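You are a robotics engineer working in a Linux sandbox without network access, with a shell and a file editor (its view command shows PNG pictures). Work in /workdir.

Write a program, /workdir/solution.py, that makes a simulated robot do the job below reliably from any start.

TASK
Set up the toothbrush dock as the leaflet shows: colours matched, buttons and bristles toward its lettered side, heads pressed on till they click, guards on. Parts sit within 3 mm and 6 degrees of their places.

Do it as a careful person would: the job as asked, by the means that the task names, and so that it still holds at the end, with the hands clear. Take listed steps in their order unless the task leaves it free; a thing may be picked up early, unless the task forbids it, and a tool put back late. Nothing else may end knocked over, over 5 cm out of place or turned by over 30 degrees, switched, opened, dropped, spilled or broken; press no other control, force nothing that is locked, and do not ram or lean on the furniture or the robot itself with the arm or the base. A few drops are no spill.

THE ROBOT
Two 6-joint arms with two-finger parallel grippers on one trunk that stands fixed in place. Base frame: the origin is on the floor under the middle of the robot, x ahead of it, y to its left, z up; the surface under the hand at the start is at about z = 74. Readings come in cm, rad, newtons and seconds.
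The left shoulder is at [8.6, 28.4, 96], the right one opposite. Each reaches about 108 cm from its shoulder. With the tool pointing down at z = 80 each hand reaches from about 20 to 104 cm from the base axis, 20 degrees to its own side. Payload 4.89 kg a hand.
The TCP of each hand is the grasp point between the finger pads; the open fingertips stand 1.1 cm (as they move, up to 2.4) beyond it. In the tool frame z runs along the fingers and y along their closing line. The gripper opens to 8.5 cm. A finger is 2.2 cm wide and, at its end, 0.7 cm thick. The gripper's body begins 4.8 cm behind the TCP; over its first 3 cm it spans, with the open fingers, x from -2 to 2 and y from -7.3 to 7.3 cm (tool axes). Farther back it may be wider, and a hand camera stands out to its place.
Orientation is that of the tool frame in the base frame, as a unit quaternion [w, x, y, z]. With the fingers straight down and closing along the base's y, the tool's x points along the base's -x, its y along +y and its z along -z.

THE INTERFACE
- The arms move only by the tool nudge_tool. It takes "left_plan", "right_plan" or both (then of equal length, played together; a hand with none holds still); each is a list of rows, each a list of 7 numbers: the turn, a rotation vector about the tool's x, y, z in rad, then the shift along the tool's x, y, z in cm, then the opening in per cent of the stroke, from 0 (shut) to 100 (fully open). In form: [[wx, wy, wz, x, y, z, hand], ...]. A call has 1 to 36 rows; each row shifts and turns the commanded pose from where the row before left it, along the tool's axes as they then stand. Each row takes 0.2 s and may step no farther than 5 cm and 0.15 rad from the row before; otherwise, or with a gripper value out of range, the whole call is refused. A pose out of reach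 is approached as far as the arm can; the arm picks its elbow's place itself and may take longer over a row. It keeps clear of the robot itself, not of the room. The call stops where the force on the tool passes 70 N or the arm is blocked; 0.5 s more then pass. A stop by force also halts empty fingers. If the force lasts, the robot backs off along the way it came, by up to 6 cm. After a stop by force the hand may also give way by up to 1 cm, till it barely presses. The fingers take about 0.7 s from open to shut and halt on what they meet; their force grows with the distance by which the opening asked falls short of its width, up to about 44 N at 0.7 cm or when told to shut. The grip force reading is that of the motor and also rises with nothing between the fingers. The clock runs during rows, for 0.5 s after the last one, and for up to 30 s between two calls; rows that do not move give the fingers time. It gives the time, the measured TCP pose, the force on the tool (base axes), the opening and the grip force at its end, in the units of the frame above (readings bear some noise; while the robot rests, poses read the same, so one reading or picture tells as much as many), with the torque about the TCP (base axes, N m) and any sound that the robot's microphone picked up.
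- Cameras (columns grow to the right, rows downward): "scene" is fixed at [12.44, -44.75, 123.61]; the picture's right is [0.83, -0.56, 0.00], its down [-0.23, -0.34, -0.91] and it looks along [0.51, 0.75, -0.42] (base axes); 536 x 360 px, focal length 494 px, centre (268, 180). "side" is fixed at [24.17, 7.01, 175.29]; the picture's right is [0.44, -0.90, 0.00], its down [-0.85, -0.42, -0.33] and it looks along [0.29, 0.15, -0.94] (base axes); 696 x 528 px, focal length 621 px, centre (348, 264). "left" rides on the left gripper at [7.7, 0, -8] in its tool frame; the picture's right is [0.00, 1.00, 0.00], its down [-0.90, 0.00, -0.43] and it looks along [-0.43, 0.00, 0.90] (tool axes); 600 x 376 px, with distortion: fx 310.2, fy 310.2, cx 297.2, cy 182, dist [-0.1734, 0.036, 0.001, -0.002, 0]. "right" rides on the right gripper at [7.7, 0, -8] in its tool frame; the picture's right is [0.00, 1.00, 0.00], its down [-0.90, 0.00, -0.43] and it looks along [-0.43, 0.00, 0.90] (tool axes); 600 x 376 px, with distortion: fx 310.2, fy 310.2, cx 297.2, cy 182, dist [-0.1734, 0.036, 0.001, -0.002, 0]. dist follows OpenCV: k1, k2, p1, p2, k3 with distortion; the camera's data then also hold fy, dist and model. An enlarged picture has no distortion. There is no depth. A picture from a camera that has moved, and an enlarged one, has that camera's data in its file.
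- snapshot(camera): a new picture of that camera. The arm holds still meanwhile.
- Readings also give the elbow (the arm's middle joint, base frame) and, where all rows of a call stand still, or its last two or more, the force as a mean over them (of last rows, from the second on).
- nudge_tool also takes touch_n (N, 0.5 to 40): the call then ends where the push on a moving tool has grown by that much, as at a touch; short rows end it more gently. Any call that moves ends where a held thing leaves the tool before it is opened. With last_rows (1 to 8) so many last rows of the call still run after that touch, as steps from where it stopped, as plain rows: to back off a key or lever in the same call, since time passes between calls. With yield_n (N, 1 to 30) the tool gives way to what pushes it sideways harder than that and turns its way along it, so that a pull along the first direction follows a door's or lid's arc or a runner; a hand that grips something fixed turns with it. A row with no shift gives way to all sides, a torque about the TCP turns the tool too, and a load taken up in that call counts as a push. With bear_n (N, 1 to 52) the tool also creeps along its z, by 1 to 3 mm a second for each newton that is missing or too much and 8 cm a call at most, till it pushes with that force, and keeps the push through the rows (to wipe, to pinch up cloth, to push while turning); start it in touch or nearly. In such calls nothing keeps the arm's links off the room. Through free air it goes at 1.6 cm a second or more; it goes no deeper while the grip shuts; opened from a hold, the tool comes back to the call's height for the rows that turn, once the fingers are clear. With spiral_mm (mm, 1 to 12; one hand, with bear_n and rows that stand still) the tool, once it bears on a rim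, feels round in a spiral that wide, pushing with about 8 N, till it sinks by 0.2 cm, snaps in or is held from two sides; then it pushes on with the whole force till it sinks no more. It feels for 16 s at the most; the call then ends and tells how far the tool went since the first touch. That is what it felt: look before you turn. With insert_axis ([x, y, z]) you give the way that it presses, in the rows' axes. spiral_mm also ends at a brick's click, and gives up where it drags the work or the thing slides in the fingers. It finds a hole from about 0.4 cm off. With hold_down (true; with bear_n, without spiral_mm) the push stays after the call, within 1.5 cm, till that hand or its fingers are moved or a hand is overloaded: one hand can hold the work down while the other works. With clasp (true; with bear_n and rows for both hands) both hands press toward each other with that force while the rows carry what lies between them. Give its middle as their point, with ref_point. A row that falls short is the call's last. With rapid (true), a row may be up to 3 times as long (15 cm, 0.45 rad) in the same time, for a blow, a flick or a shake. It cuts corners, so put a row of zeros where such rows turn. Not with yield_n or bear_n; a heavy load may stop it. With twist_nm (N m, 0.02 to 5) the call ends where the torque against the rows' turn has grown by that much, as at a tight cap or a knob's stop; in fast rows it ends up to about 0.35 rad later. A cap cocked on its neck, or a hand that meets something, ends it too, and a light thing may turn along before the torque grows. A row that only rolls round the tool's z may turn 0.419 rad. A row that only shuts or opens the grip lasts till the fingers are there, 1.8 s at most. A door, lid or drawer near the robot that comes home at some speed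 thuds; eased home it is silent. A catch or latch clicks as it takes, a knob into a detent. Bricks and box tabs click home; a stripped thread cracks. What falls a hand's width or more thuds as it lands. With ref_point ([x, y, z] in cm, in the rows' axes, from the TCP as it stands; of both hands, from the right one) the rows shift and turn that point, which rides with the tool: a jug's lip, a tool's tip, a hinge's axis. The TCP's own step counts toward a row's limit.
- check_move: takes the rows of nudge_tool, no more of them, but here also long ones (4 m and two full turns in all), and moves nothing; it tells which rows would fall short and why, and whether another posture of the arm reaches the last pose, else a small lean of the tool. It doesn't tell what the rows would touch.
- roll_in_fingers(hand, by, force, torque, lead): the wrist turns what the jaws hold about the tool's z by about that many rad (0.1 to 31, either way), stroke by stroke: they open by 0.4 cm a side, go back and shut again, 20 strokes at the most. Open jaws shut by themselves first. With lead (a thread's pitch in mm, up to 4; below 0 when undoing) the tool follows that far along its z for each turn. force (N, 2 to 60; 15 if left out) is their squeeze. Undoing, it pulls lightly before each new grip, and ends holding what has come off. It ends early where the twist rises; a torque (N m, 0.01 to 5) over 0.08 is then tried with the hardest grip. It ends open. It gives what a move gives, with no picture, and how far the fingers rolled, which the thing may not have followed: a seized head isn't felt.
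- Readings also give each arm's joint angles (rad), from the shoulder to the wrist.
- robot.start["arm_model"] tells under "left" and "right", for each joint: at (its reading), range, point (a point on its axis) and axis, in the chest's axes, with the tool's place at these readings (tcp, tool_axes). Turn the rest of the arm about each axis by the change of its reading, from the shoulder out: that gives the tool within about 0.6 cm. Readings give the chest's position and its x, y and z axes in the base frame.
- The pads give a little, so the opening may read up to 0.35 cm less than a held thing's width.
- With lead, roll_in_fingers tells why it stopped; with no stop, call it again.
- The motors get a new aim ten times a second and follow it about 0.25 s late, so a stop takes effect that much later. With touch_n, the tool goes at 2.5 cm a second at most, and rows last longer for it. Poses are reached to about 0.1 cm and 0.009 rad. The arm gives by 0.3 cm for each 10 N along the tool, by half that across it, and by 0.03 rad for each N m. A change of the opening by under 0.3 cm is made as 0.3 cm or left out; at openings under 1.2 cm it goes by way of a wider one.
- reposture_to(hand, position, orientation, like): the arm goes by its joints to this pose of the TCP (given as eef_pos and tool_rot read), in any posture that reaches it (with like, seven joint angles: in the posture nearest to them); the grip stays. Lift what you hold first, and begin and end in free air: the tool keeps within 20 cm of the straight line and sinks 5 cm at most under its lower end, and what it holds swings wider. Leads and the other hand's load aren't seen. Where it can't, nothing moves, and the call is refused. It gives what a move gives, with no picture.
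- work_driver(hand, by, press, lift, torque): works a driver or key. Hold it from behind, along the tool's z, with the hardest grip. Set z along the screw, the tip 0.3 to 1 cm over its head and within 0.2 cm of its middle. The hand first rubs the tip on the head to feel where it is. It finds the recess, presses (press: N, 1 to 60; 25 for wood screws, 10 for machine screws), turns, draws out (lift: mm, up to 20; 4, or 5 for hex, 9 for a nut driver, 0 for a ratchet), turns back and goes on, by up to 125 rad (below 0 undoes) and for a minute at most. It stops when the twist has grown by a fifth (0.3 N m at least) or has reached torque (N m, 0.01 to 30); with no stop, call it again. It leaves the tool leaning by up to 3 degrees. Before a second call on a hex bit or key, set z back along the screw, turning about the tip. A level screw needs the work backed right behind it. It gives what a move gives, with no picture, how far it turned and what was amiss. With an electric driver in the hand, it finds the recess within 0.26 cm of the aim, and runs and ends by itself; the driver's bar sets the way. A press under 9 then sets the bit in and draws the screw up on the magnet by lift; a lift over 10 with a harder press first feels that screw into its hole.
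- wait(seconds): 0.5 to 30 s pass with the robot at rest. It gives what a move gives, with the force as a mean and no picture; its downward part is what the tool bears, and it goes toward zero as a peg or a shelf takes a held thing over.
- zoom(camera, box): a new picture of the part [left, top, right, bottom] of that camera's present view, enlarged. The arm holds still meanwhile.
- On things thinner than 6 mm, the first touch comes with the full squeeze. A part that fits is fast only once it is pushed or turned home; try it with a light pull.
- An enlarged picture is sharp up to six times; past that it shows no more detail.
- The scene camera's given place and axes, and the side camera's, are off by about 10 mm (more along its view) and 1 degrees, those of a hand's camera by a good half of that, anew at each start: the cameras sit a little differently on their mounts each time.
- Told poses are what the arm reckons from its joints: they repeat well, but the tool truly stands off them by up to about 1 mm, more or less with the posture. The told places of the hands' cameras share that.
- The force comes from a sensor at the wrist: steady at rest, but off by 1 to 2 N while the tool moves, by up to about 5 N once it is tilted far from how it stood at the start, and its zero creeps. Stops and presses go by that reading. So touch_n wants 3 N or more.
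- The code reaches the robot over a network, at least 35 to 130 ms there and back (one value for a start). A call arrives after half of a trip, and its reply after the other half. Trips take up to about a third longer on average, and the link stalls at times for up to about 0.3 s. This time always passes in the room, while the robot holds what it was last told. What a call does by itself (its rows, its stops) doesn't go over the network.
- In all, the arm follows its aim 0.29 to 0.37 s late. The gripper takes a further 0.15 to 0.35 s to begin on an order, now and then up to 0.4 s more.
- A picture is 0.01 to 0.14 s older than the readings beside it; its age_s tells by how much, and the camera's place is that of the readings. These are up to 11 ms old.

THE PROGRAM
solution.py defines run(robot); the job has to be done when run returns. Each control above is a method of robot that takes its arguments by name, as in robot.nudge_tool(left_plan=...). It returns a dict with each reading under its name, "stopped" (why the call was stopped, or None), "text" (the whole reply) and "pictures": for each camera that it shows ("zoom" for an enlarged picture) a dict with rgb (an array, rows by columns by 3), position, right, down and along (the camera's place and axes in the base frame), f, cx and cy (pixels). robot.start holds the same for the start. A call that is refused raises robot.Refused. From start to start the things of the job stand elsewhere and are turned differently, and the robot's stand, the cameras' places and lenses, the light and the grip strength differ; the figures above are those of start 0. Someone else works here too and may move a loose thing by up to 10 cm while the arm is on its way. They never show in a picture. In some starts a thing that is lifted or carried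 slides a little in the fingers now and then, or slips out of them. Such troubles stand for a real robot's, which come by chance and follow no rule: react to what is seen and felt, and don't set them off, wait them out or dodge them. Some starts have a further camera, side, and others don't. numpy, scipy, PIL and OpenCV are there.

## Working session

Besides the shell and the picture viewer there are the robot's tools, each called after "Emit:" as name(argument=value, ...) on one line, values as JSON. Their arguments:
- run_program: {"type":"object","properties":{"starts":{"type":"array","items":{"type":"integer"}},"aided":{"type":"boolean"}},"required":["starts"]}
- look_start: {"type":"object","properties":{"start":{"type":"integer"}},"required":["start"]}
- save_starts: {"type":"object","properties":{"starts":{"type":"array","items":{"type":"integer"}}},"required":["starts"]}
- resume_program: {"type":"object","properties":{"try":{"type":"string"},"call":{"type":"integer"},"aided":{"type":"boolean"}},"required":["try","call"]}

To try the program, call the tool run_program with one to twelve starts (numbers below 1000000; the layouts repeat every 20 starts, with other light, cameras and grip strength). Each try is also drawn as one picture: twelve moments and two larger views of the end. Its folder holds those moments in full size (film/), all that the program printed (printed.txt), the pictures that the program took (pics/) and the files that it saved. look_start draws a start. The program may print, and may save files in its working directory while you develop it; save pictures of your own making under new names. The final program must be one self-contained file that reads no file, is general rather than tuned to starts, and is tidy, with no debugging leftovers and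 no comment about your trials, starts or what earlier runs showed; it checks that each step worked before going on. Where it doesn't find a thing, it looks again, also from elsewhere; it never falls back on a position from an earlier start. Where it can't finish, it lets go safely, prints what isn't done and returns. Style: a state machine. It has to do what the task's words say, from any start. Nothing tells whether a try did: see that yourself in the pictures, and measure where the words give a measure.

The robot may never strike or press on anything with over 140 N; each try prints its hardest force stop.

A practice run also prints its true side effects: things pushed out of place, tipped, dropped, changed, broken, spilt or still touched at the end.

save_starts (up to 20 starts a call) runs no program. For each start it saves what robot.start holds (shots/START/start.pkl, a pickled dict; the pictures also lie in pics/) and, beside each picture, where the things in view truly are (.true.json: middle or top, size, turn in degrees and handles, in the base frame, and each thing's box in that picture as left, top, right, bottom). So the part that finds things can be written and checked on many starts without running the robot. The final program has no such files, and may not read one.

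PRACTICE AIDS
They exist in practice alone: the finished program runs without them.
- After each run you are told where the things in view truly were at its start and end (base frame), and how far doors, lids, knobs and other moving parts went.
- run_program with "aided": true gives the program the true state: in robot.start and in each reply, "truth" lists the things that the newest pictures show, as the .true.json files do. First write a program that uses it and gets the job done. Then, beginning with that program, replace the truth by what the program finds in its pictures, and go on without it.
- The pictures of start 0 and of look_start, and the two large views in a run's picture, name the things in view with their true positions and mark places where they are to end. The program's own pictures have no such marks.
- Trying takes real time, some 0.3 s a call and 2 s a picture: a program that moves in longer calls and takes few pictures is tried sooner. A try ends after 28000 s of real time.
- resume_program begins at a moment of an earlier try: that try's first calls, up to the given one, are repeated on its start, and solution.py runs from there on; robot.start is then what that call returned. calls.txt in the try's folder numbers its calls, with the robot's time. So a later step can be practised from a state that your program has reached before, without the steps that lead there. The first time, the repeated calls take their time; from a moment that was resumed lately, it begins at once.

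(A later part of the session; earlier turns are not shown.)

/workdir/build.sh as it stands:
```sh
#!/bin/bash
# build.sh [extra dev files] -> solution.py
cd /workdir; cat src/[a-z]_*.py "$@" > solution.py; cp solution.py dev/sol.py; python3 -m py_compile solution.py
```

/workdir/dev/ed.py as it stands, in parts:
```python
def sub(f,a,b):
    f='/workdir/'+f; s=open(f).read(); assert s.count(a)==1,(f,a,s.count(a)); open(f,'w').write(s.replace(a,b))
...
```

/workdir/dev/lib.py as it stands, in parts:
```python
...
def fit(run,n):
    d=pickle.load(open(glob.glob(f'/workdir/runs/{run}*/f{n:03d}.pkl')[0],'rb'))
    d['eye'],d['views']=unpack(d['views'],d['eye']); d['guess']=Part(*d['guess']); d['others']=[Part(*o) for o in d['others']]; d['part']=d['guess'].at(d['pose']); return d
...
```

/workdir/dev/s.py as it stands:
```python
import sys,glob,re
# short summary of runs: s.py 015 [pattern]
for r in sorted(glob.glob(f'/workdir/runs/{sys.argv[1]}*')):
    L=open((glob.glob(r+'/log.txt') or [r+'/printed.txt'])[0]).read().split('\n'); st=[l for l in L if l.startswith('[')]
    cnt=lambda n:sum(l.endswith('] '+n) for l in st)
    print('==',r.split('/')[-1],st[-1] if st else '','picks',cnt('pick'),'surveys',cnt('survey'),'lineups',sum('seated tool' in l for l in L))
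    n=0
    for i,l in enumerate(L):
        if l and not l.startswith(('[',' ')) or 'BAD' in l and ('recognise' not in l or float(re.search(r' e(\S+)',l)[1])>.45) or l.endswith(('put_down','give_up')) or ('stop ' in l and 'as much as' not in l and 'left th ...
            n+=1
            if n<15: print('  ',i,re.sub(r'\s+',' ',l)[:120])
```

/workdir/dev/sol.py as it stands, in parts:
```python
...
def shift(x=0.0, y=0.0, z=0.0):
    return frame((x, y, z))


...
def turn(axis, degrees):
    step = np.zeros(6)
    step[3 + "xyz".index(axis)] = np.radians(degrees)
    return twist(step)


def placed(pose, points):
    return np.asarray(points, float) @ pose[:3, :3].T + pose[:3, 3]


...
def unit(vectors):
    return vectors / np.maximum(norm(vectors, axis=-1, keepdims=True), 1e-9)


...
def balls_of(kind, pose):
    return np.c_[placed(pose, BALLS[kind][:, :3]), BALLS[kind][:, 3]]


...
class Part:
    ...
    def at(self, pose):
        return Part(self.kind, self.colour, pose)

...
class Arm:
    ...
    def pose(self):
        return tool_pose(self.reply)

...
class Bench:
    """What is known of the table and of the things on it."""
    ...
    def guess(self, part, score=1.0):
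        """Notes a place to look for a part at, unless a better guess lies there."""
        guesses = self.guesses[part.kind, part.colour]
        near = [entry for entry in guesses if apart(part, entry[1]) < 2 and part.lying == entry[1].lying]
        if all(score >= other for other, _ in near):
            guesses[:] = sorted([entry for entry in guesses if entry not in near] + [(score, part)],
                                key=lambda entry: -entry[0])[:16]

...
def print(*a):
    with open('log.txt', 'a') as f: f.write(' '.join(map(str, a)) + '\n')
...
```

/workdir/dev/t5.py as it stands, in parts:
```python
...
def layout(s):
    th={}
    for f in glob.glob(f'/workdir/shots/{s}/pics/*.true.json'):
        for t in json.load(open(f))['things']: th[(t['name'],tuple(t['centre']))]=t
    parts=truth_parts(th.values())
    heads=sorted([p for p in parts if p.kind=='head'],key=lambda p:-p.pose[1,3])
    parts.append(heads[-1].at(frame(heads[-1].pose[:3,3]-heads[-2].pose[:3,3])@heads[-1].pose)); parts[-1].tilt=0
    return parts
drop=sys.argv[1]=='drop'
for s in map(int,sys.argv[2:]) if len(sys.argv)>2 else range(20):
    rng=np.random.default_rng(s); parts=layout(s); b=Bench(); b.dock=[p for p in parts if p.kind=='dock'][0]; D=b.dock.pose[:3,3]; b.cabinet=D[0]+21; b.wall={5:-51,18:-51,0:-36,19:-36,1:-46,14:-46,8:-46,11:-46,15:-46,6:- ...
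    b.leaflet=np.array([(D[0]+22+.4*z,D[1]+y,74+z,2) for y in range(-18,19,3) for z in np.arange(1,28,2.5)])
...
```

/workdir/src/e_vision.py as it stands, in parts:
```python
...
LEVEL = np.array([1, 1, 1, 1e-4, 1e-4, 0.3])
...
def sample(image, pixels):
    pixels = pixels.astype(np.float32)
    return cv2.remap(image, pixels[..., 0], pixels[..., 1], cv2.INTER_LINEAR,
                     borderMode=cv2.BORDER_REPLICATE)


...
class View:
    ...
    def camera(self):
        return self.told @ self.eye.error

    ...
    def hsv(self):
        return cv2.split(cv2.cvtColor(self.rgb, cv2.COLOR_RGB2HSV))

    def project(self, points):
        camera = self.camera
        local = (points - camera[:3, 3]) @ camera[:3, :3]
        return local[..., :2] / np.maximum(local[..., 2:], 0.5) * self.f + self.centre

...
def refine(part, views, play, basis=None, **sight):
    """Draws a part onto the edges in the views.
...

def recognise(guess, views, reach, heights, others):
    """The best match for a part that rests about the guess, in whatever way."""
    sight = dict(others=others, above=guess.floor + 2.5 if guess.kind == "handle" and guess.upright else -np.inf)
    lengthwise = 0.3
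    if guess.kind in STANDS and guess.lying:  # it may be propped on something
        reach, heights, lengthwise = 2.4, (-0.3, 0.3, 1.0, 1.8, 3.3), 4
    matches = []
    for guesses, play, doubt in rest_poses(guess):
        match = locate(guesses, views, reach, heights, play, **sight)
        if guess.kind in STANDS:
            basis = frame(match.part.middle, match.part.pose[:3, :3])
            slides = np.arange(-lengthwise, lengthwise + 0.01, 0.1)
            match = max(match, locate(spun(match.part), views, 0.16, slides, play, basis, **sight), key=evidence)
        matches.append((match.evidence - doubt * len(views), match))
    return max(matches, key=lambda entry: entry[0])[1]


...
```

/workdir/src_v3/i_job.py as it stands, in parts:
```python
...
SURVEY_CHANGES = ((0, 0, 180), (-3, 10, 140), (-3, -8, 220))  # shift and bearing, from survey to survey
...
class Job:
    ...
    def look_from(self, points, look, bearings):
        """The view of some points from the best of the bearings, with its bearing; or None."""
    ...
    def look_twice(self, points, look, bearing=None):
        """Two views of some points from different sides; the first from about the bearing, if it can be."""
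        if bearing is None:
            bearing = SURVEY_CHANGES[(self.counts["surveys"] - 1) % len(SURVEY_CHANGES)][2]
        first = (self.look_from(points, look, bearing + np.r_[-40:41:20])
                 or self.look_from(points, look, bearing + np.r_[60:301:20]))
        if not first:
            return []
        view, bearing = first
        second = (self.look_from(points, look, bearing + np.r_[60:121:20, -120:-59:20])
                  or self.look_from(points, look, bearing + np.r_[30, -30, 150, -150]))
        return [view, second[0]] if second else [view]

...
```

View /workdir/m.png

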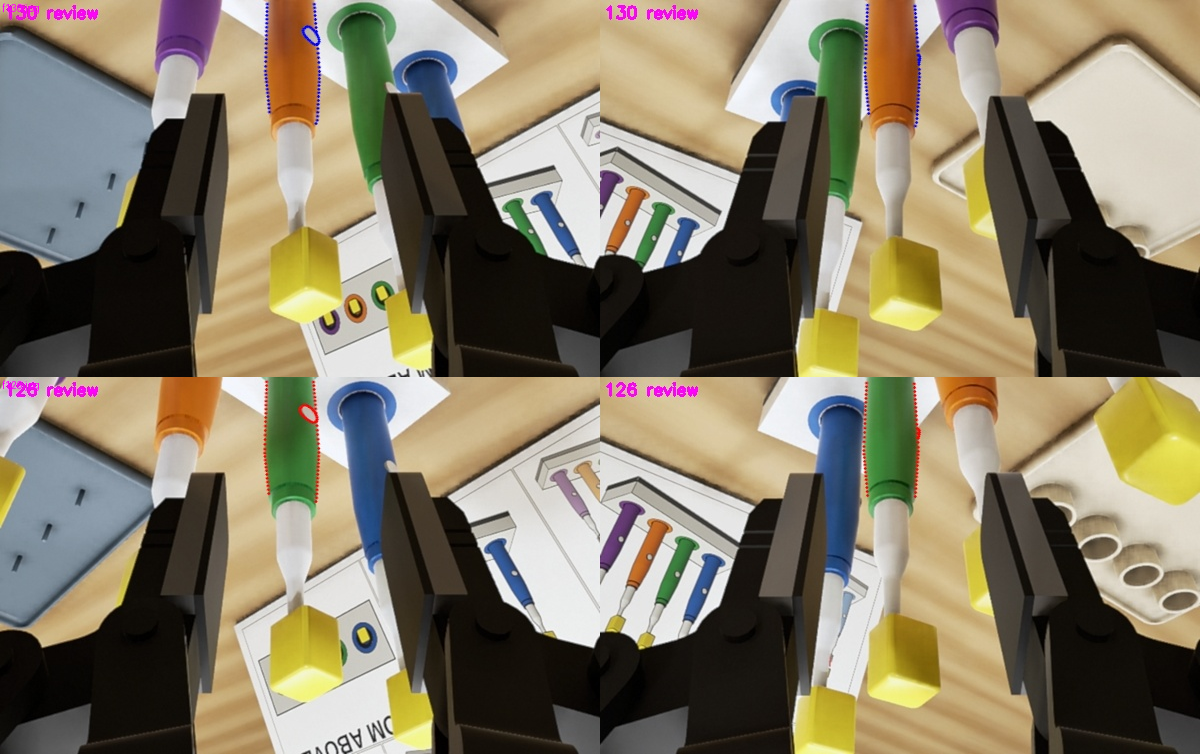

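```bash
cd /workdir; cat > /tmp/e7.py <<'E'
exec(open('/workdir/dev/ed.py').read())
sub('src/e_vision.py','''def recognise(guess,''','''def hollowness(guard, views):
    """How much the end that is taken for a guard's mouth looks open (above zero) or closed."""
    edge = np.array([(x, y, 0) for x, y in product(np.linspace(-1, 1, 7), repeat=2) if max(abs(x), abs(y)) == 1])
    total = 0
    for view in views:
        if unit(guard.pose[:3, 3] - view.camera[:3, 3]) @ guard.pose[:3, 2] > 0.3:
            inside, rim = (sample(view.hsv[2], view.project(placed(guard.pose, edge * size))[None]) + 1e-3
                           for size in ((0.6, 0.45, 0), (0.93, 0.78, 0)))
            total += abs(np.log(inside / rim)).mean() - 0.34
    return total


def recognise(guess,''')
sub('src/e_vision.py','''    return max(matches, key=lambda entry: entry[0])[1]
''','''    best = max(matches, key=lambda entry: entry[0])[1]
    if guess.kind == "guard" and best.part.lying:
        other_way = refine(guess.at(best.part.pose @ shift(z=2.35) @ turn("x", 180)), views, LEVEL, **sight)
        return max(best, other_way, key=lambda match: hollowness(match.part, views))
    return best
''')
sub('src/i_job.py','''        if bearing is None:
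            bearing = SURVEY_CHANGES[(self.counts["surveys"] - 1) % len(SURVEY_CHANGES)][2]
        first = (self.look_from(points, look, bearing + np.r_[-40:41:20])
                 or self.look_from(points, look, bearing + np.r_[60:301:20]))
''','''        first = bearing is not None and self.look_from(points, look, bearing + np.r_[0, -15, 15])
        if bearing is None:
            bearing = SURVEY_CHANGES[(self.counts["surveys"] - 1) % len(SURVEY_CHANGES)][2]
        first = (first or self.look_from(points, look, bearing + np.r_[-40:41:20])
                 or self.look_from(points, look, bearing + np.r_[60:301:20]))
''')
E
python3 /tmp/e7.py; python3 - <<'E'
exec(open('/workdir/dev/lib.py').read())
import re
for run,n in (('023_start19',121),('023_start19',122),('023_start19',130),('023_start19',131),('023_start19',136),('023_start19',140),('023_start19',141),('022_start37',105),('022_start37',128),('022_start37',133),('018_start13',110)):
    d=fit(run,n); m=recognise(d['guess'],d['views'],*d['extra'],d['others']); print(run,n,f"{m.edges:.2f}",m.sure,round(float(m.part.pose[:3,2]@d['pose'][:3,2]),1),round(float(hollowness(m.part,d['views'])),2))
for r in sorted(glob.glob('/workdir/runs/0*')):
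    n=int(r.split('/')[-1][:3])
    if n not in (15,16,17,18,20,22,23): continue
    L=open((glob.glob(r+'/log.txt') or [r+'/printed.txt'])[0]).read().split('\n'); kind=''; out=[]
    for i,l in enumerate(L):
        m=re.match(r'   (?:\w+ )?(handle|ring|head|guard) cost',l)
        if m: kind=m[1]
        if l.startswith('['): st=l.split()[-1]
        if l.startswith('   stop') and 'left the tool' in l: out.append(f"{kind}/{st}/z{re.findall(r'([0-9.]+)\] \[',l)[0]}")
    print(r.split('/')[-1],*out,end=' | ')
E
```

```text
023_start19 121 0.86 True -1.0 0.0
023_start19 122 0.79 True -1.0 0.41
023_start19 130 0.79 True -1.0 0.0
023_start19 131 0.73 True -1.0 0.21
023_start19 136 0.70 True -1.0 0.45
023_start19 140 0.78 True 1.0 0.0
023_start19 141 0.76 True 1.0 0.45
022_start37 105 0.75 True 1.0 0.0
022_start37 128 0.68 True -1.0 0.38
022_start37 133 0.68 True 1.0 0.41
018_start13 110 0.74 True -1.0 0.19
015_start13 | 015_start17 ring/pick/z81.5 | 015_start4 | 015_start5 | 016_start0 | 017_start0 | 018_start13 | 018_start17 | 018_start4 | 018_start5 | 020_start10 | 020_start11 | 020_start12 ring/pick/z82.22 head/carry/z107.85 head/survey/z108.0 | 020_start7 | 020_start8 | 020_start9 | 022_start20 | 022_start21 | 022_start22 | 022_start32 ring/carry/z97.94 | 022_start36 | 022_start37 handle/carry/z108.0 head/pick/z85.47 | 022_start38 | 022_start39 | 023_start16 | 023_start19 handle/pick/z94.71 guard/pick/z80.96 | 023_start23 | 023_start24 | 023_start25 guard/carry/z104.16 | 023_start26 | 023_start27 | 023_start28 handle/carry/z107.96 | 023_start29 | 023_start30 ring/carry/z98.03 | 023_start31 | 023_start32 | 
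```

```bash
cd /workdir; python3 - <<'E'
s=open('/workdir/dev/t5.py').read()
s=s.replace("parts=layout(s); b=Bench();","parts=layout(s%20); W0={5:-51,18:-51,0:-36,19:-36,1:-46,14:-46,8:-46,11:-46,15:-46,6:-46}.get(s%20,-41); W0,CAB=mix(parts,rng,W0) if s>=20 else (W0,None); b=Bench();")
import re
s=re.sub(r"b.cabinet=D\[0\]\+21; b.wall=.*?;","b.cabinet=CAB or D[0]+21; b.wall=W0;",s)
s=s.replace("drop=sys","""def mix(parts,rng,W):
    d=[p for p in parts if p.kind=='dock'][0]; o=d.pose.copy(); B=np.vstack([balls_of(p.kind,p.pose) for p in parts if p is not d])
    while True:
        d.pose=shift(*rng.uniform(-4,4,2))@o@turn('z',rng.uniform(0,360)); Q=balls_of('dock',d.pose)
        if (norm(Q[:,None,:2]-B[:,:2],axis=2)-Q[:,3:]-B[:,3]).min()>2.5: break
    x=np.clip(o[0,3]+rng.uniform(-5,5),51,73)-o[0,3]; y=np.clip(W+rng.uniform(-5,5),-52,-35)-W
    for p in parts: p.pose=shift(x,y)@p.pose; p.centre=np.array(getattr(p,'centre',(0,0,0)))+(x,y,0)
    return W+y,o[0,3]+x+21
drop=sys""")
open('/workdir/dev/t5.py','w').write(s)
E
(timeout 560 python3 dev/t5.py no $(seq 20 38) > /tmp/a.txt 2>&1 & timeout 560 python3 dev/t5.py no $(seq 39 57) > /tmp/b.txt 2>&1; wait); cat /tmp/a.txt /tmp/b.txt
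```

```text
20 ha2/L-5 gu2/L-10 29
21 ha2/L-5 31
22 ha2/L-5 29
23 ha2/L5 30
24 ha2/L-5 gu1/L5 28
25 ha2/L5 he5/L20 gu1/L-5 gu3/L5 35
26 ha1/L-5 gu1/L-5 30
27 ha1/L-5 gu3/L-10 31
28 ha2/L-5 32
29 ha2/L-5 28
30 ha1/L-5 gu3/L-10 31
31 ha2/L-5 he2/L5 29
32 ha2/L-5 gu1/L-5 31
33 ha1/L-5 gu38/L-55>up 39
34 ha2/L-5 29
35 ha2/L-5 he3/L10 he5/L20 28
36 ha1/L-5 gu2/L-5 30
39 ha2/L-5 gu1/L5 gu2/L-5 30
40 ha2/L-5 gu2/L-5 30
41 ha2/L-5 he2/L-5 30
42 ha2/L-5 he2/L-5 gu2/L-5 31
43 ha2/L5 gu2/L10 32
44 ha2/L-5 he5/L20 gu4/L10 26
45 ha1/L5 he1/L5 he5/L20 he12/L40 gu7/L20 31
46 ha2/L-5 32
47 ha2/L-5 gu3/L-10 32
48 ha2/L-5 gu1/L-5 gu1/L-5 31
49 ha2/L-5 29
50 ha2/L-5 gu2/L-10 34
51 ha1/L-5 30
52 ha1/L-5 32
53 ha2/L-5 gu1/L-5 gu39/L-55>up 34
54 ha2/L-5 30
55 ha2/L-5 gu2/L-10 32
56 ha2/L-5 30
```

```bash
cd /workdir; ./build.sh dev/debug.py; rm -rf src_v3; cp -r src src_v3; rm -rf runs/01[2-7]*/pics runs/019*/pics
```

```text
(no output)
```

Emit:
run_program(starts=[32,26,29,31,33,34,35,57], aided=true)

```text
start 32: the program ran to its end; ended at 1433 s after 653 calls; force stops 0; side effects: none; picture: runs/024_start32/film.png
truly, at the start (base frame, cm): toothbrush dock middle [60.7, 13.8, 75.8], turned -4.0 degrees; blue toothbrush handle middle [67.8, 44.7, 82.7], turned -90.0 degrees; blue marker ring middle [62.2, 40.3, 75.0], turned -18.0 degrees; bristle guard middle [56.3, -6.3, 75.7], turned 180.0 degrees; green toothbrush handle middle [67.8, 55.9, 82.7], turned -90.0 degrees; green marker ring middle [66.3, 33.6, 74.4], turned -84.0 degrees; bristle guard middle [63.6, -19.6, 75.7], turned 166.0 degrees; orange toothbrush handle middle [67.8, 39.1, 82.7], turned -90.0 degrees; orange marker ring middle [49.4, 60.7, 74.4], turned 130.0 degrees;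 bristle guard middle [70.5, -13.4, 75.7], turned 11.0 degrees; purple toothbrush handle middle [67.8, 50.3, 82.7], turned -90.0 degrees; purple marker ring middle [59.1, 46.1, 75.0], turned 73.0 degrees; bristle guard middle [60.4, -8.4, 75.7], turned -165.0 degrees; brush head middle [64.4, -1.6, 78.4], turned -81.0 degrees; brush head middle [65.2, -6.9, 78.4], turned -81.0 degrees; brush head middle [66.0, -12.3, 78.4], turned -81.0 degrees
truly, at the end (base frame, cm): toothbrush dock middle [60.7, 13.8, 75.8], turned -4.0 degrees; blue toothbrush handle middle [51.7, 14.4, 83.3], turned -4.0 degrees; blue marker ring middle [51.6, 14.4, 89.1], turned -35.0 degrees; bristle guard middle [63.7, 13.1, 96.2], turned 176.0 degrees; green toothbrush handle middle [57.7, 14.0, 83.3], turned -4.0 degrees; green marker ring middle [57.7, 14.0, 89.1], turned -29.0 degrees; bristle guard middle [51.6, 14.0, 96.1], turned 176.0 degrees; orange toothbrush handle middle [63.7, 13.6, 83.3], turned -5.0 degrees; orange marker ring middle [63.7, 13.6, 89.1], turned 112.0 degrees; bristle guard middle [57.7, 13.6, 96.2], turned -4.0 degrees; purple toothbrush handle middle [69.7, 13.2, 83.3], turned -5.0 degrees; purple marker ring middle [69.7, 13.2, 89.1], turned 70.0 degrees; bristle guard middle [69.7, 12.8, 96.2], turned 175.0 degrees; brush head middle [69.7, 13.0, 93.3], turned -4.0 degrees; brush head middle [63.7, 13.4, 93.3], turned -4.0 degrees; brush head middle [51.6, 14.2, 93.3], turned -4.0 degrees

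start 26: the program ran to its end; ended at 1501 s after 690 calls; force stops 0; side effects: none; picture: runs/024_start26/film.png
truly, at the start (base frame, cm): toothbrush dock middle [54.5, 18.6, 75.8], turned -155.0 degrees; blue toothbrush handle middle [57.8, 39.7, 82.7], turned -90.0 degrees; blue marker ring middle [53.1, 31.6, 75.0], turned -14.0 degrees; bristle guard middle [45.4, -17.9, 75.7], turned 76.0 degrees; green toothbrush handle middle [57.8, 50.9, 82.7], turned -90.0 degrees; green marker ring middle [53.3, 41.8, 75.0], turned 106.0 degrees; bristle guard middle [60.5, -14.3, 75.7], turned -166.0 degrees; orange toothbrush handle middle [57.8, 34.1, 82.7], turned -90.0 degrees; orange marker ring middle [50.9, 67.1, 74.4], turned 25.0 degrees; bristle guard middle [51.5, -8.0, 75.7], turned -126.0 degrees; purple toothbrush handle middle [57.8, 45.3, 82.7], turned -90.0 degrees; purple marker ring middle [44.5, 38.9, 75.0], turned -34.0 degrees; bristle guard middle [51.5, -19.3, 75.7], turned -91.0 degrees; brush head middle [57.1, -6.4, 78.4], turned -90.0 degrees; brush head middle [57.1, -11.8, 78.4], turned -90.0 degrees; brush head middle [57.1, -17.2, 78.4], turned -90.0 degrees
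truly, at the end (base frame, cm): toothbrush dock middle [54.5, 18.6, 75.8], turned -155.0 degrees; blue toothbrush handle middle [62.6, 22.4, 83.3], turned -156.0 degrees; blue marker ring middle [62.6, 22.4, 89.1], turned 55.0 degrees; bristle guard middle [56.9, 20.2, 96.2], turned 25.0 degrees; green toothbrush handle middle [57.2, 19.8, 83.3], turned -156.0 degrees; green marker ring middle [57.2, 19.8, 89.1], turned 101.0 degrees; bristle guard middle [62.4, 22.6, 96.2], turned -155.0 degrees; orange toothbrush handle middle [51.7, 17.4, 83.3], turned -156.0 degrees; orange marker ring middle [51.7, 17.4, 89.1], turned 1.0 degrees; bristle guard middle [46.2, 15.2, 96.1], turned -156.0 degrees; purple toothbrush handle middle [46.3, 14.8, 83.3], turned -155.0 degrees; purple marker ring middle [46.3, 14.8, 89.1], turned -55.0 degrees; bristle guard middle [51.5, 17.7, 96.2], turned -156.0 degrees; brush head middle [46.2, 15.0, 93.3], turned -156.0 degrees; brush head middle [57.1, 20.0, 93.3], turned -156.0 degrees; brush head middle [62.5, 22.6, 93.3], turned -155.0 degrees

start 29: the program ran to its end; ended at 1683 s after 733 calls; force stops 0; side effects: none; picture: runs/024_start29/film.png
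truly, at the start (base frame, cm): toothbrush dock middle [67.3, 19.0, 75.8], turned 151.0 degrees; blue toothbrush handle middle [72.8, 44.7, 82.7], turned -90.0 degrees; blue marker ring middle [76.3, 51.2, 75.0], turned 2.0 degrees; bristle guard middle [67.8, -3.7, 75.7], turned -167.0 degrees; green toothbrush handle middle [72.8, 55.9, 82.7], turned -90.0 degrees; green marker ring middle [64.8, 43.1, 75.0], turned -28.0 degrees; bristle guard middle [60.3, -2.5, 75.7], turned 12.0 degrees; orange toothbrush handle middle [72.8, 39.1, 82.7], turned -90.0 degrees; orange marker ring middle [59.5, 55.8, 75.0], turned 28.0 degrees; bristle guard middle [67.0, -11.3, 75.7], turned -153.0 degrees; purple toothbrush handle middle [72.8, 50.3, 82.7], turned -90.0 degrees; purple marker ring middle [68.4, 38.3, 75.0], turned 18.0 degrees; bristle guard middle [60.7, -19.5, 75.7], turned -161.0 degrees; brush head middle [72.1, -1.4, 78.4], turned -90.0 degrees; brush head middle [72.1, -6.8, 78.4], turned -90.0 degrees; brush head middle [72.1, -12.2, 78.4], turned -90.0 degrees
truly, at the end (base frame, cm): toothbrush dock middle [67.3, 19.0, 75.8], turned 151.0 degrees; blue toothbrush handle middle [75.2, 14.5, 83.3], turned 150.0 degrees; blue marker ring middle [75.2, 14.5, 89.1], turned -27.0 degrees; bristle guard middle [75.4, 14.9, 96.1], turned 150.0 degrees; green toothbrush handle middle [69.9, 17.5, 83.3], turned 150.0 degrees; green marker ring middle [69.9, 17.5, 89.1], turned -58.0 degrees; bristle guard middle [70.0, 17.9, 96.2], turned -29.0 degrees; orange toothbrush handle middle [64.7, 20.5, 83.3], turned 150.0 degrees; orange marker ring middle [64.7, 20.5, 89.1], turned 11.0 degrees; bristle guard middle [59.6, 23.7, 96.2], turned 151.0 degrees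; purple toothbrush handle middle [59.4, 23.4, 83.3], turned 150.0 degrees; purple marker ring middle [59.4, 23.4, 89.1], turned 19.0 degrees; bristle guard middle [64.8, 20.9, 96.1], turned 151.0 degrees; brush head middle [75.3, 14.7, 93.3], turned 151.0 degrees; brush head middle [64.8, 20.7, 93.3], turned 151.0 degrees; brush head middle [70.0, 17.7, 93.3], turned 151.0 degrees

start 31: the program ran to its end; ended at 1334 s after 592 calls; force stops 0; side effects: none; picture: runs/024_start31/film.png
truly, at the start (base frame, cm): toothbrush dock middle [62.8, 15.3, 75.8], turned 140.0 degrees; blue toothbrush handle middle [72.8, 39.7, 82.7], turned -90.0 degrees; blue marker ring middle [61.4, 32.9, 75.0], turned 169.0 degrees; bristle guard middle [65.6, -23.8, 75.7], turned -27.0 degrees; green toothbrush handle middle [72.8, 50.9, 82.7], turned -90.0 degrees; green marker ring middle [67.2, 42.9, 75.0], turned 25.0 degrees; bristle guard middle [75.5, -15.4, 75.7], turned -118.0 degrees; orange toothbrush handle middle [72.8, 34.1, 82.7], turned -90.0 degrees; orange marker ring middle [54.0, 54.0, 74.4], turned 49.0 degrees; bristle guard middle [65.4, -16.1, 75.7], turned -76.0 degrees; purple toothbrush handle middle [72.8, 45.3, 82.7], turned -90.0 degrees; purple marker ring middle [67.9, 31.6, 75.0], turned -9.0 degrees; bristle guard middle [59.8, -19.5, 75.7], turned 25.0 degrees; brush head middle [72.8, -7.9, 78.4], turned -96.0 degrees; brush head middle [72.2, -13.3, 78.4], turned -96.0 degrees; brush head middle [71.6, -18.6, 78.4], turned -96.0 degrees
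truly, at the end (base frame, cm): toothbrush dock middle [62.8, 15.3, 75.8], turned 140.0 degrees; blue toothbrush handle middle [69.8, 9.5, 83.3], turned 140.0 degrees; blue marker ring middle [69.8, 9.5, 89.1], turned 69.0 degrees; bristle guard middle [70.1, 9.8, 96.2], turned -39.0 degrees; green toothbrush handle middle [65.2, 13.3, 83.3], turned 139.0 degrees; green marker ring middle [65.2, 13.3, 89.1], turned 0.0 degrees; bristle guard middle [60.9, 17.4, 96.2], turned -40.0 degrees; orange toothbrush handle middle [60.6, 17.2, 83.3], turned 140.0 degrees; orange marker ring middle [60.6, 17.2, 89.1], turned 9.0 degrees; bristle guard middle [56.2, 21.3, 96.2], turned -40.0 degrees; purple toothbrush handle middle [55.9, 21.1, 83.3], turned 139.0 degrees; purple marker ring middle [55.9, 21.1, 89.1], turned -115.0 degrees; bristle guard middle [65.4, 13.6, 96.1], turned -40.0 degrees; brush head middle [69.9, 9.7, 93.3], turned 140.0 degrees; brush head middle [65.3, 13.5, 93.3], turned 140.0 degrees; brush head middle [60.7, 17.3, 93.3], turned 140.0 degrees

start 33: the program ran to its end; ended at 1359 s after 570 calls; force stops 0; side effects: none; picture: runs/024_start33/film.png
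truly, at the start (base frame, cm): toothbrush dock middle [60.0, 31.5, 75.8], turned 138.0 degrees; blue toothbrush handle middle [67.8, 54.7, 82.7], turned -90.0 degrees; blue marker ring middle [61.5, 51.4, 75.0], turned 49.0 degrees; bristle guard middle [51.9, 3.2, 74.9], turned 179.0 degrees; green toothbrush handle middle [67.8, 65.9, 82.7], turned -90.0 degrees; green marker ring middle [61.5, 55.7, 75.0], turned 96.0 degrees; bristle guard middle [63.2, 6.7, 75.7], turned 42.0 degrees; orange toothbrush handle middle [67.8, 49.1, 82.7], turned -90.0 degrees; orange marker ring middle [63.0, 72.9, 74.4], turned -106.0 degrees; bristle guard middle [63.8, -10.8, 75.7], turned 42.0 degrees; purple toothbrush handle middle [67.8, 60.3, 82.7], turned -90.0 degrees; purple marker ring middle [58.3, 47.2, 75.0], turned -52.0 degrees; bristle guard middle [62.4, -4.3, 75.7], turned 125.0 degrees; brush head middle [69.1, 6.8, 78.4], turned -92.0 degrees; brush head middle [68.9, 1.4, 78.4], turned -92.0 degrees; brush head middle [68.6, -4.0, 78.4], turned -92.0 degrees
truly, at the end (base frame, cm): toothbrush dock middle [60.0, 31.5, 75.8], turned 138.0 degrees; blue toothbrush handle middle [66.6, 25.5, 83.3], turned 137.0 degrees; blue marker ring middle [66.7, 25.5, 89.1], turned 37.0 degrees; bristle guard middle [62.5, 29.8, 96.2], turned 138.0 degrees; green toothbrush handle middle [62.2, 29.6, 83.3], turned 137.0 degrees; green marker ring middle [62.2, 29.5, 89.1], turned 39.0 degrees; bristle guard middle [53.5, 37.7, 96.2], turned 138.0 degrees; orange toothbrush handle middle [57.8, 33.5, 83.3], turned 137.0 degrees; orange marker ring middle [57.8, 33.5, 89.1], turned -148.0 degrees; bristle guard middle [66.9, 25.7, 96.2], turned -42.0 degrees; purple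 toothbrush handle middle [53.3, 37.5, 83.3], turned 138.0 degrees; purple marker ring middle [53.3, 37.5, 89.1], turned 56.0 degrees; bristle guard middle [58.1, 33.8, 96.1], turned 138.0 degrees; brush head middle [66.8, 25.6, 93.3], turned 137.0 degrees; brush head middle [62.4, 29.7, 93.3], turned 138.0 degrees; brush head middle [57.9, 33.7, 93.3], turned 138.0 degrees

start 34: the program ran to its end; ended at 1281 s after 572 calls; force stops 0; side effects: none; picture: runs/024_start34/film.png
truly, at the start (base frame, cm): toothbrush dock middle [55.6, 18.7, 75.8], turned -166.0 degrees; blue toothbrush handle middle [57.8, 39.7, 82.7], turned -90.0 degrees; blue marker ring middle [52.3, 32.4, 75.0], turned 17.0 degrees; bristle guard middle [52.1, -19.2, 75.7], turned 84.0 degrees; green toothbrush handle middle [57.8, 50.9, 82.7], turned -90.0 degrees; green marker ring middle [45.8, 44.9, 75.0], turned 122.0 degrees; bristle guard middle [45.1, -17.5, 75.7], turned -113.0 degrees; orange toothbrush handle middle [57.8, 34.1, 82.7], turned -90.0 degrees; orange marker ring middle [48.4, 57.8, 74.4], turned -28.0 degrees; bristle guard middle [52.1, -25.0, 75.7], turned -49.0 degrees; purple toothbrush handle middle [57.8, 45.3, 82.7], turned -90.0 degrees; purple marker ring middle [52.2, 42.5, 75.0], turned -93.0 degrees; bristle guard middle [48.0, -7.9, 75.7], turned 38.0 degrees; brush head middle [57.1, -6.4, 78.4], turned -90.0 degrees; brush head middle [57.1, -11.8, 78.4], turned -90.0 degrees; brush head middle [57.1, -17.2, 78.4], turned -90.0 degrees
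truly, at the end (base frame, cm): toothbrush dock middle [55.6, 18.7, 75.8], turned -166.0 degrees; blue toothbrush handle middle [64.3, 20.9, 83.3], turned -167.0 degrees; blue marker ring middle [64.3, 20.8, 89.1], turned 91.0 degrees; bristle guard middle [46.7, 17.0, 96.1], turned 13.0 degrees; green toothbrush handle middle [58.5, 19.4, 83.3], turned -167.0 degrees; green marker ring middle [58.5, 19.4, 89.1], turned 89.0 degrees; bristle guard middle [52.5, 18.4, 96.2], turned -167.0 degrees; orange toothbrush handle middle [52.6, 18.0, 83.3], turned -167.0 degrees; orange marker ring middle [52.7, 18.0, 89.1], turned -90.0 degrees; bristle guard middle [58.5, 19.7, 96.2], turned -167.0 degrees; purple toothbrush handle middle [46.8, 16.6, 83.3], turned -166.0 degrees; purple marker ring middle [46.8, 16.6, 89.1], turned -124.0 degrees; bristle guard middle [64.2, 21.3, 96.2], turned 13.0 degrees; brush head middle [46.7, 16.8, 93.3], turned -166.0 degrees; brush head middle [52.6, 18.2, 93.3], turned -167.0 degrees; brush head middle [64.3, 21.1, 93.3], turned -167.0 degrees

start 35: the program ran to its end; ended at 1255 s after 564 calls; force stops 0; side effects: none; picture: runs/024_start35/film.png
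truly, at the start (base frame, cm): toothbrush dock middle [64.9, 9.8, 75.8], turned -178.0 degrees; blue toothbrush handle middle [67.8, 39.7, 82.7], turned -90.0 degrees; blue marker ring middle [54.4, 34.5, 75.0], turned -113.0 degrees; bristle guard middle [59.9, -13.4, 75.7], turned 130.0 degrees; green toothbrush handle middle [67.8, 50.9, 82.7], turned -90.0 degrees; green marker ring middle [64.1, 38.7, 75.0], turned 179.0 degrees; bristle guard middle [60.5, -18.3, 75.7], turned 59.0 degrees; orange toothbrush handle middle [67.8, 34.1, 82.7], turned -90.0 degrees; orange marker ring middle [56.1, 60.4, 74.4], turned 60.0 degrees; bristle guard middle [64.2, -13.1, 75.7], turned -24.0 degrees; purple toothbrush handle middle [67.8, 45.3, 82.7], turned -90.0 degrees; purple marker ring middle [51.7, 40.2, 74.4], turned 37.0 degrees; bristle guard middle [60.9, -22.9, 75.7], turned 11.0 degrees; brush head middle [70.1, -7.1, 78.4], turned -100.0 degrees; brush head middle [69.2, -12.4, 78.4], turned -100.0 degrees; brush head middle [68.3, -17.7, 78.4], turned -100.0 degrees
truly, at the end (base frame, cm): toothbrush dock middle [64.9, 9.8, 75.8], turned -178.0 degrees; blue toothbrush handle middle [73.9, 10.2, 83.3], turned -177.0 degrees; blue marker ring middle [73.9, 10.2, 89.1], turned -126.0 degrees; bristle guard middle [67.9, 10.3, 96.2], turned -178.0 degrees; green toothbrush handle middle [67.9, 10.0, 83.3], turned -178.0 degrees; green marker ring middle [67.9, 10.0, 89.1], turned 151.0 degrees; bristle guard middle [61.8, 10.2, 96.1], turned -178.0 degrees; orange toothbrush handle middle [61.8, 9.8, 83.3], turned -178.0 degrees; orange marker ring middle [61.9, 9.7, 89.1], turned 32.0 degrees; bristle guard middle [73.8, 10.5, 96.2], turned 2.0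 degrees; purple toothbrush handle middle [55.9, 9.6, 83.3], turned -178.0 degrees; purple marker ring middle [55.9, 9.5, 89.1], turned 25.0 degrees; bristle guard middle [55.8, 9.9, 96.2], turned 2.0 degrees; brush head middle [55.9, 9.8, 93.3], turned -178.0 degrees; brush head middle [61.8, 10.0, 93.3], turned -178.0 degrees; brush head middle [67.9, 10.2, 93.3], turned -178.0 degrees

start 57: the program ran to its end; ended at 1441 s after 614 calls; force stops 0; side effects: none; picture: runs/024_start57/film.png
truly, at the start (base frame, cm): toothbrush dock middle [57.6, 20.1, 75.8], turned 23.0 degrees; blue toothbrush handle middle [67.7, 44.6, 82.7], turned -90.0 degrees; blue marker ring middle [56.3, 40.7, 75.0], turned 76.0 degrees; bristle guard middle [53.8, 5.6, 75.0], turned -141.0 degrees; green toothbrush handle middle [67.7, 55.8, 82.7], turned -90.0 degrees; green marker ring middle [62.7, 33.8, 74.4], turned 37.0 degrees; bristle guard middle [65.1, -18.2, 75.7], turned -27.0 degrees; orange toothbrush handle middle [67.7, 39.0, 82.7], turned -90.0 degrees; orange marker ring middle [60.7, 58.4, 75.0], turned 137.0 degrees; bristle guard middle [57.0, -15.5, 75.7], turned 125.0 degrees; purple toothbrush handle middle [67.7, 50.2, 82.7], turned -90.0 degrees; purple marker ring middle [59.9, 45.6, 75.0], turned -78.0 degrees; bristle guard middle [60.5, -3.0, 75.7], turned -16.0 degrees; brush head middle [70.0, -2.7, 78.4], turned -96.0 degrees; brush head middle [69.5, -8.0, 78.4], turned -96.0 degrees; brush head middle [69.0, -13.4, 78.4], turned -96.0 degrees
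truly, at the end (base frame, cm): toothbrush dock middle [57.6, 20.1, 75.8], turned 23.0 degrees; blue toothbrush handle middle [49.3, 16.5, 83.3], turned 23.0 degrees; blue marker ring middle [49.3, 16.6, 89.1], turned 54.0 degrees; bristle guard middle [49.5, 16.2, 96.1], turned 24.0 degrees; green toothbrush handle middle [54.9, 18.9, 83.3], turned 24.0 degrees; green marker ring middle [54.9, 18.9, 89.1], turned 136.0 degrees; bristle guard middle [66.1, 23.4, 96.2], turned 24.0 degrees; orange toothbrush handle middle [60.3, 21.2, 83.3], turned 23.0 degrees; orange marker ring middle [60.3, 21.2, 89.1], turned 40.0 degrees; bristle guard middle [55.0, 18.5, 96.2], turned -156.0 degrees; purple toothbrush handle middle [65.8, 23.7, 83.3], turned 23.0 degrees; purple marker ring middle [65.9, 23.7, 89.1], turned -100.0 degrees; bristle guard middle [60.4, 20.9, 96.1], turned 23.0 degrees; brush head middle [60.4, 21.0, 93.3], turned 24.0 degrees; brush head middle [65.9, 23.6, 93.3], turned 23.0 degrees; brush head middle [54.9, 18.7, 93.3], turned 24.0 degrees
```

```bash
cd /workdir; python3 dev/s.py 024
```

```text
== 024_start26 [689 t1498 cpu148] finish picks 19 surveys 3 lineups 17
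   154  #56 approach orange ring [51.11 67.55 73.9 ] y-0.0 t1.1 d[ 0.34 0.52 -0. ] e0.02 ev-40 BAD | T[ 6.89 -5.56 0.11] y-68 t
   155 approach: the orange ring is not where it was
   213 pick: the fingers did not close on the blue ring
== 024_start29 [732 t1681 cpu178] finish picks 21 surveys 3 lineups 17
   303 carry: stopped in row 9 (left hand): the held thing left the tool; the commanded pose is now the measured one
   359 pick: the fingers did not close on the guard
   376 [659 t1498 cpu161] put_down
   389 [683 t1561 cpu170] put_down
== 024_start31 [591 t1331 cpu123] finish picks 17 surveys 2 lineups 16
   173 pick: the fingers did not close on the purple ring
== 024_start32 [652 t1431 cpu164] finish picks 18 surveys 2 lineups 16
   63  #21 held blue handle [51.83 14.59 79.26] y-94.6 t0.3 d[ 0.01 -0.01 0. ] e0.42 ev29 BAD | T[-0.15 -0.06 0.11] y-95 t1
   85  #28 held orange handle [63.77 13.76 79.41] y-94.1 t0.2 d[ 0.03 -0. 0.01] e0.40 ev21 BAD | T[-0.05 0.01 0.06] y-95 t1
   133 carry: stopped in row 6 (left hand): the held thing left the tool; the commanded pose is now the measured one
   405  #142 review orange ring [63.73 13.64 88.65] y-94.2 t0.0 d[ 0.04 -0.04 -0.01] e0.38 ev19 BAD | T[-0.03 -0.04 0.06] y22 t
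== 024_start33 [569 t1356 cpu123] finish picks 17 surveys 1 lineups 16
   329 [521 t1227 cpu115] put_down
== 024_start34 [571 t1278 cpu120] finish picks 16 surveys 1 lineups 16
== 024_start35 [563 t1252 cpu117] finish picks 17 surveys 1 lineups 16
   35  #10 held purple handle [55.76 9.5 79.31] y92.2 t0.5 d[-0.03 -0. -0.02] e0.40 ev3 BAD | T[-0.01 0.03 0.16] y-268 t0
== 024_start57 [613 t1438 cpu134] finish picks 20 surveys 1 lineups 16
   340 [538 t1235 cpu119] put_down
   353 [564 t1312 cpu126] put_down
```

View /workdir/runs/024_start32/film.png

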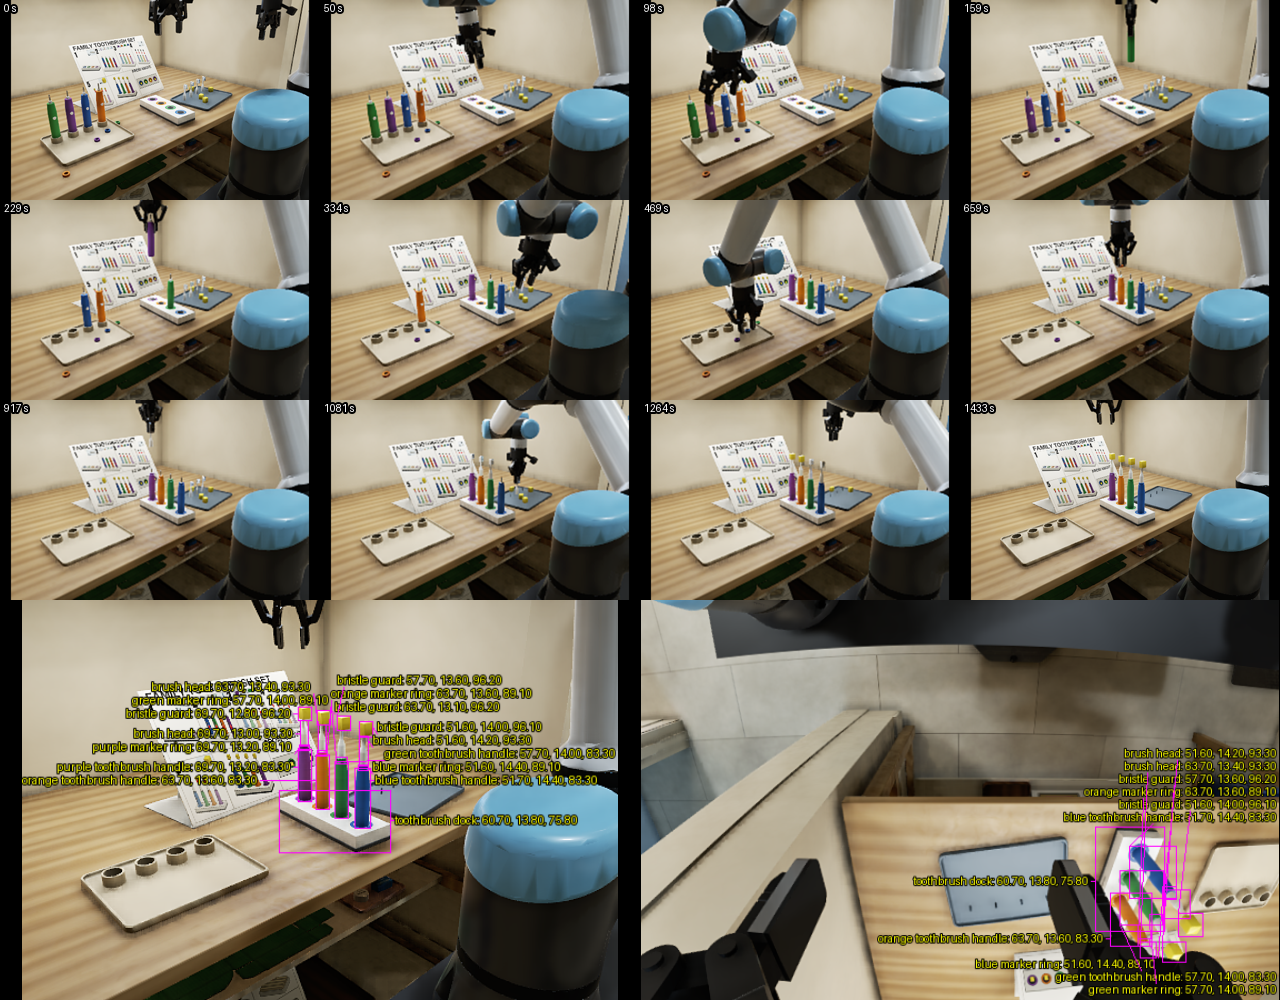

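```bash
cd /workdir; p(){ sed -n "$2p" runs/024_start$1/log.txt | grep -v "in tool" | cut -c1-150; echo; }; p 26 208,226; p 31 168,184; p 29 352,378; p 32 63,70; p 35 35,42; p 57 326,356
```

```text
[328 t758 cpu90] take_stock
[328 t758 cpu90] choose
   blue ring cost 5.0 gap 3.5 tool [53.02 31.59 77.04] y180.0 t0.0 rel [ 0.   -0.    2.56]
[328 t758 cpu92] approach
   #75 approach blue ring [53.04 31.6  74.48] y-0.0 t0.7 d[0.02 0.01 0.  ] e0.88 ev51 | T[0.05 0.   0.13] y-104 t0
[334 t776 cpu93] pick
pick: the fingers did not close on the blue ring
[340 t788 cpu93] recover
[340 t788 cpu93] survey
[357 t814 cpu93] find_dock
   #76 dock_at dock [54.36 18.6  77.51] y114.5 t0.0 d[ 0.01 -0.01 -0.  ] e0.94 ev545 | T[0.14 0.   0.09] y-245 t0
[361 t825 cpu97] check
[361 t825 cpu97] take_stock
   #77 recognise blue ring [53.   31.81 74.49] y0.0 t0.4 d[-0.04  0.21  0.01] e0.87 ev116 | T[ 0.09 -0.01  0.12] y-105 t0
[365 t835 cpu98] choose
   blue ring cost 7.3 gap 3.5 tool [52.44 31.24 77.05] y-135.0 t0.0 rel [-0.8   0.    2.56]
[365 t835 cpu100] approach
   #78 approach blue ring [53.   31.84 74.49] y0.0 t0.4 d[-0.01  0.03  0.  ] e0.84 ev57 | T[ 0.1  -0.04  0.12] y-105 t0
[370 t846 cpu100] pick

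[249 t596 cpu70] take_stock
[249 t596 cpu70] choose
   purple ring cost 4.6 gap 3.5 tool [67.86 31.52 77.09] y-180.0 t0.0 rel [0.   0.   2.56]
[249 t596 cpu73] approach
   #61 approach purple ring [67.9  31.5  74.53] y0.0 t0.4 d[ 0.05 -0.02  0.  ] e0.89 ev56 | T[-0.01  0.1   0.08] y-99 t0
[255 t614 cpu73] pick
pick: the fingers did not close on the purple ring
[261 t626 cpu73] recover
[261 t626 cpu73] survey
[278 t651 cpu73] find_dock
   #62 dock_at dock [62.81 15.14 77.5 ] y50.1 t0.0 d[-0.01 -0.01  0.  ] e0.94 ev561 | T[-0.01  0.16  0.1 ] y50 t0
[282 t658 cpu77] check
[282 t658 cpu77] take_stock
   #63 recognise purple ring [67.84 31.63 74.46] y0.0 t0.3 d[-0.07  0.13 -0.07] e0.86 ev114 | T[0.06 0.07 0.14] y-104 t0
[286 t669 cpu78] choose
   purple ring cost 6.4 gap 2.8 tool [67.84 32.43 77.03] y-90.0 t0.0 rel [0.8  0.   2.57]
[286 t669 cpu81] approach

[600 t1365 cpu148] release
   #111 recognise guard [64.85 20.93 94.93] y61.2 t0.0 d[-0.06  0.14  0.02] e0.75 ev86 | T[-0.05 -0.03 -0.  ] y61 t0
[607 t1374 cpu150] take_stock
[607 t1374 cpu150] choose
   guard cost 43.7 gap 3.7 tool [72.43 -8.27 77.21] y-151.9 t35.0 rel [-1.03  0.    3.02]
[607 t1374 cpu152] approach
   #112 approach guard [74.86 -6.94 75.33] y-62.1 t90.0 d[ 0.15  0.12 -0.  ] e0.86 ev69 | T[-0.17 -0.16  0.17] y11 t90
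[613 t1398 cpu152] pick
pick: the fingers did not close on the guard
[619 t1410 cpu152] recover
[619 t1410 cpu152] survey
[636 t1435 cpu152] find_dock
   #113 dock_at dock [67.33 19.01 77.51] y60.7 t0.0 d[-0.01  0.02 -0.  ] e0.93 ev611 | T[-0.03 -0.01  0.09] y61 t0
[640 t1447 cpu156] check
[640 t1447 cpu156] take_stock
   #114 recognise guard [74.8  -7.15 75.31] y118.9 t90.0 d[-0.05 -0.23 -0.02] e0.84 ev145 | T[-0.12 -0.03  0.19] y-241 t90
   #115 recognise guard [74.77 -7.13 75.38] y-61.0 t90.0 d[-0.08 -0.21  0.05] e0.79 ev227 | T[-0.09 -0.05  0.12] y-241 t90
[646 t1464 cpu159] choose
   guard cost 55.1 gap 4.0 tool [73.74 -7.7  77.08] y119.0 t0.0 rel [0.   1.17 1.7 ]
[646 t1464 cpu160] approach
   #116 approach guard [74.76 -7.14 75.38] y-60.9 t90.0 d[-0.   -0.01 -0.  ] e0.90 ev82 | T[-0.09 -0.04  0.12] y-241 t90
[651 t1475 cpu160] pick
   gap 2.27 held [ 0.08 -1.17 -1.79] y-180.0 t90.0
[657 t1484 cpu160] carry
   to None [55.98  6.52 75.09] y-61.0 t90.0 cost 53.7
[659 t1498 cpu161] put_down
   stop stopped in row 25 (left hand): the force on the tool changed by as much as  [55.07, 5.82, 76.57] [-0.3, 0.2, 0.4]

[118 t303 cpu37] insert
   #21 held blue handle [51.83 14.59 79.26] y-94.6 t0.3 d[ 0.01 -0.01  0.  ] e0.42 ev29 BAD | T[-0.15 -0.06  0.11] y-95 t1
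   #22 SLID blue handle [51.83 14.53 79.31] y-94.6 t1.2 d[-0.11  0.02  0.04] e0.71 ev148 | T[-0.03 -0.08  5.07] y-95 t1
   #23 measure_seat dock [60.66 13.87 77.56] y-94.3 t0.0 d[-0.04 -0.03 -0.  ] e0.95 ev263 | T[ 0.04 -0.07  0.04] y-94 t0
   #24 held blue handle [51.73 14.51 79.39] y-94.0 t0.2 d[-0.  0.  0.] e0.71 ev73 | T[ 0.1  -0.06  0.08] y-95 t0

[85 t224 cpu29] insert
   #10 held purple handle [55.76  9.5  79.31] y92.2 t0.5 d[-0.03 -0.   -0.02] e0.40 ev3 BAD | T[-0.01  0.03  0.16] y-268 t0
   #11 SLID purple handle [55.84  9.54 79.35] y92.2 t0.5 d[-0.04 -0.01  0.02] e0.66 ev114 | T[0.01 0.04 5.12] y-268 t0
   #12 measure_seat dock [64.83  9.84 77.54] y92.3 t0.0 d[-0.05 -0.01 -0.  ] e0.96 ev226 | T[ 0.07 -0.04  0.06] y-268 t0
   seated tool 86.800019638847
   stop stopped in row 24 (left hand): the force on the tool changed by as much as  [55.87, 9.51, 86.77] [-0.7, -0.7, 0.1]

   #103 measure_seat head [54.79 18.76 89.46] y-66.5 t0.0 d[ 0.01 -0.07  0.  ] e0.72 ev68 | T[0.02 0.19 0.05] y-66 t0
   seated tool 98.40110790961805
   stop stopped in row 26 (left hand): the force on the tool changed by as much as  [55.37, 18.62, 98.32] [-0.2, 0.1, 1.4]
[518 t1187 cpu113] release
   #104 recognise guard [54.9  18.36 94.97] y113.6 t0.0 d[-0.03 -0.12  0.01] e0.73 ev90 | T[0.1  0.04 0.05] y-246 t0
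[525 t1197 cpu116] take_stock
[525 t1197 cpu116] choose
   guard cost 58.1 gap 3.4 tool [53.82  5.44 76.7 ] y129.1 t20.0 rel [-1.56  0.    1.32]
[525 t1197 cpu118] approach
   #105 approach guard [54.44  4.65 74.93] y118.3 t90.0 d[-0.02 -0.   -0.  ] e0.85 ev61 | T[0.04 0.09 0.07] y-231 t90
[531 t1220 cpu118] pick
   gap 1.77 held [-1.58  0.   -1.3 ] y-180.0 t110.0
[537 t1229 cpu118] carry
   to None [49.69 -3.86 75.29] y129.1 t90.0 cost 54.3
[538 t1235 cpu119] put_down
   stop stopped in row 25 (left hand): the force on the tool changed by as much as  [49.18, -2.93, 76.7] [-0.5, -0.7, 1.1]
[542 t1244 cpu119] take_stock
   #106 recognise guard [49.91 -3.89 74.87] y-86.2 t90.0 d[ 0.07 -0.15 -0.12] e0.76 ev94 | T[-0.01  0.13  0.13] y-231 t90
   #107 recognise guard [49.84 -3.84 74.95] y-106.4 t90.0 d[-0.   -0.11 -0.04] e0.73 ev166 | T[0.06 0.09 0.05] y-231 t90
[548 t1256 cpu123] choose
   guard cost 37.2 gap 3.4 tool [48.2  -1.86 76.68] y129.7 t35.0 rel [-1.12  0.    2.9 ]
[548 t1256 cpu125] approach
   #108 approach guard [49.89 -3.94 74.95] y158.4 t90.0 d[ 0.05 -0.11 -0.  ] e0.75 ev37 | T[0.01 0.19 0.05] y-231 t90
[555 t1283 cpu125] pick
   gap 1.77 held [-1.03 -0.   -2.91] y-0.0 t55.1
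[561 t1292 cpu125] carry
   to None [49.   -3.   73.96] y-66.5 t0.0 cost 31.7
[564 t1312 cpu126] put_down
   stop stopped in row 25 (left hand): the force on the tool changed by as much as  [48.25, -1.38, 76.49] [-0.7, -0.6, 1.4]
[568 t1322 cpu126] take_stock
```

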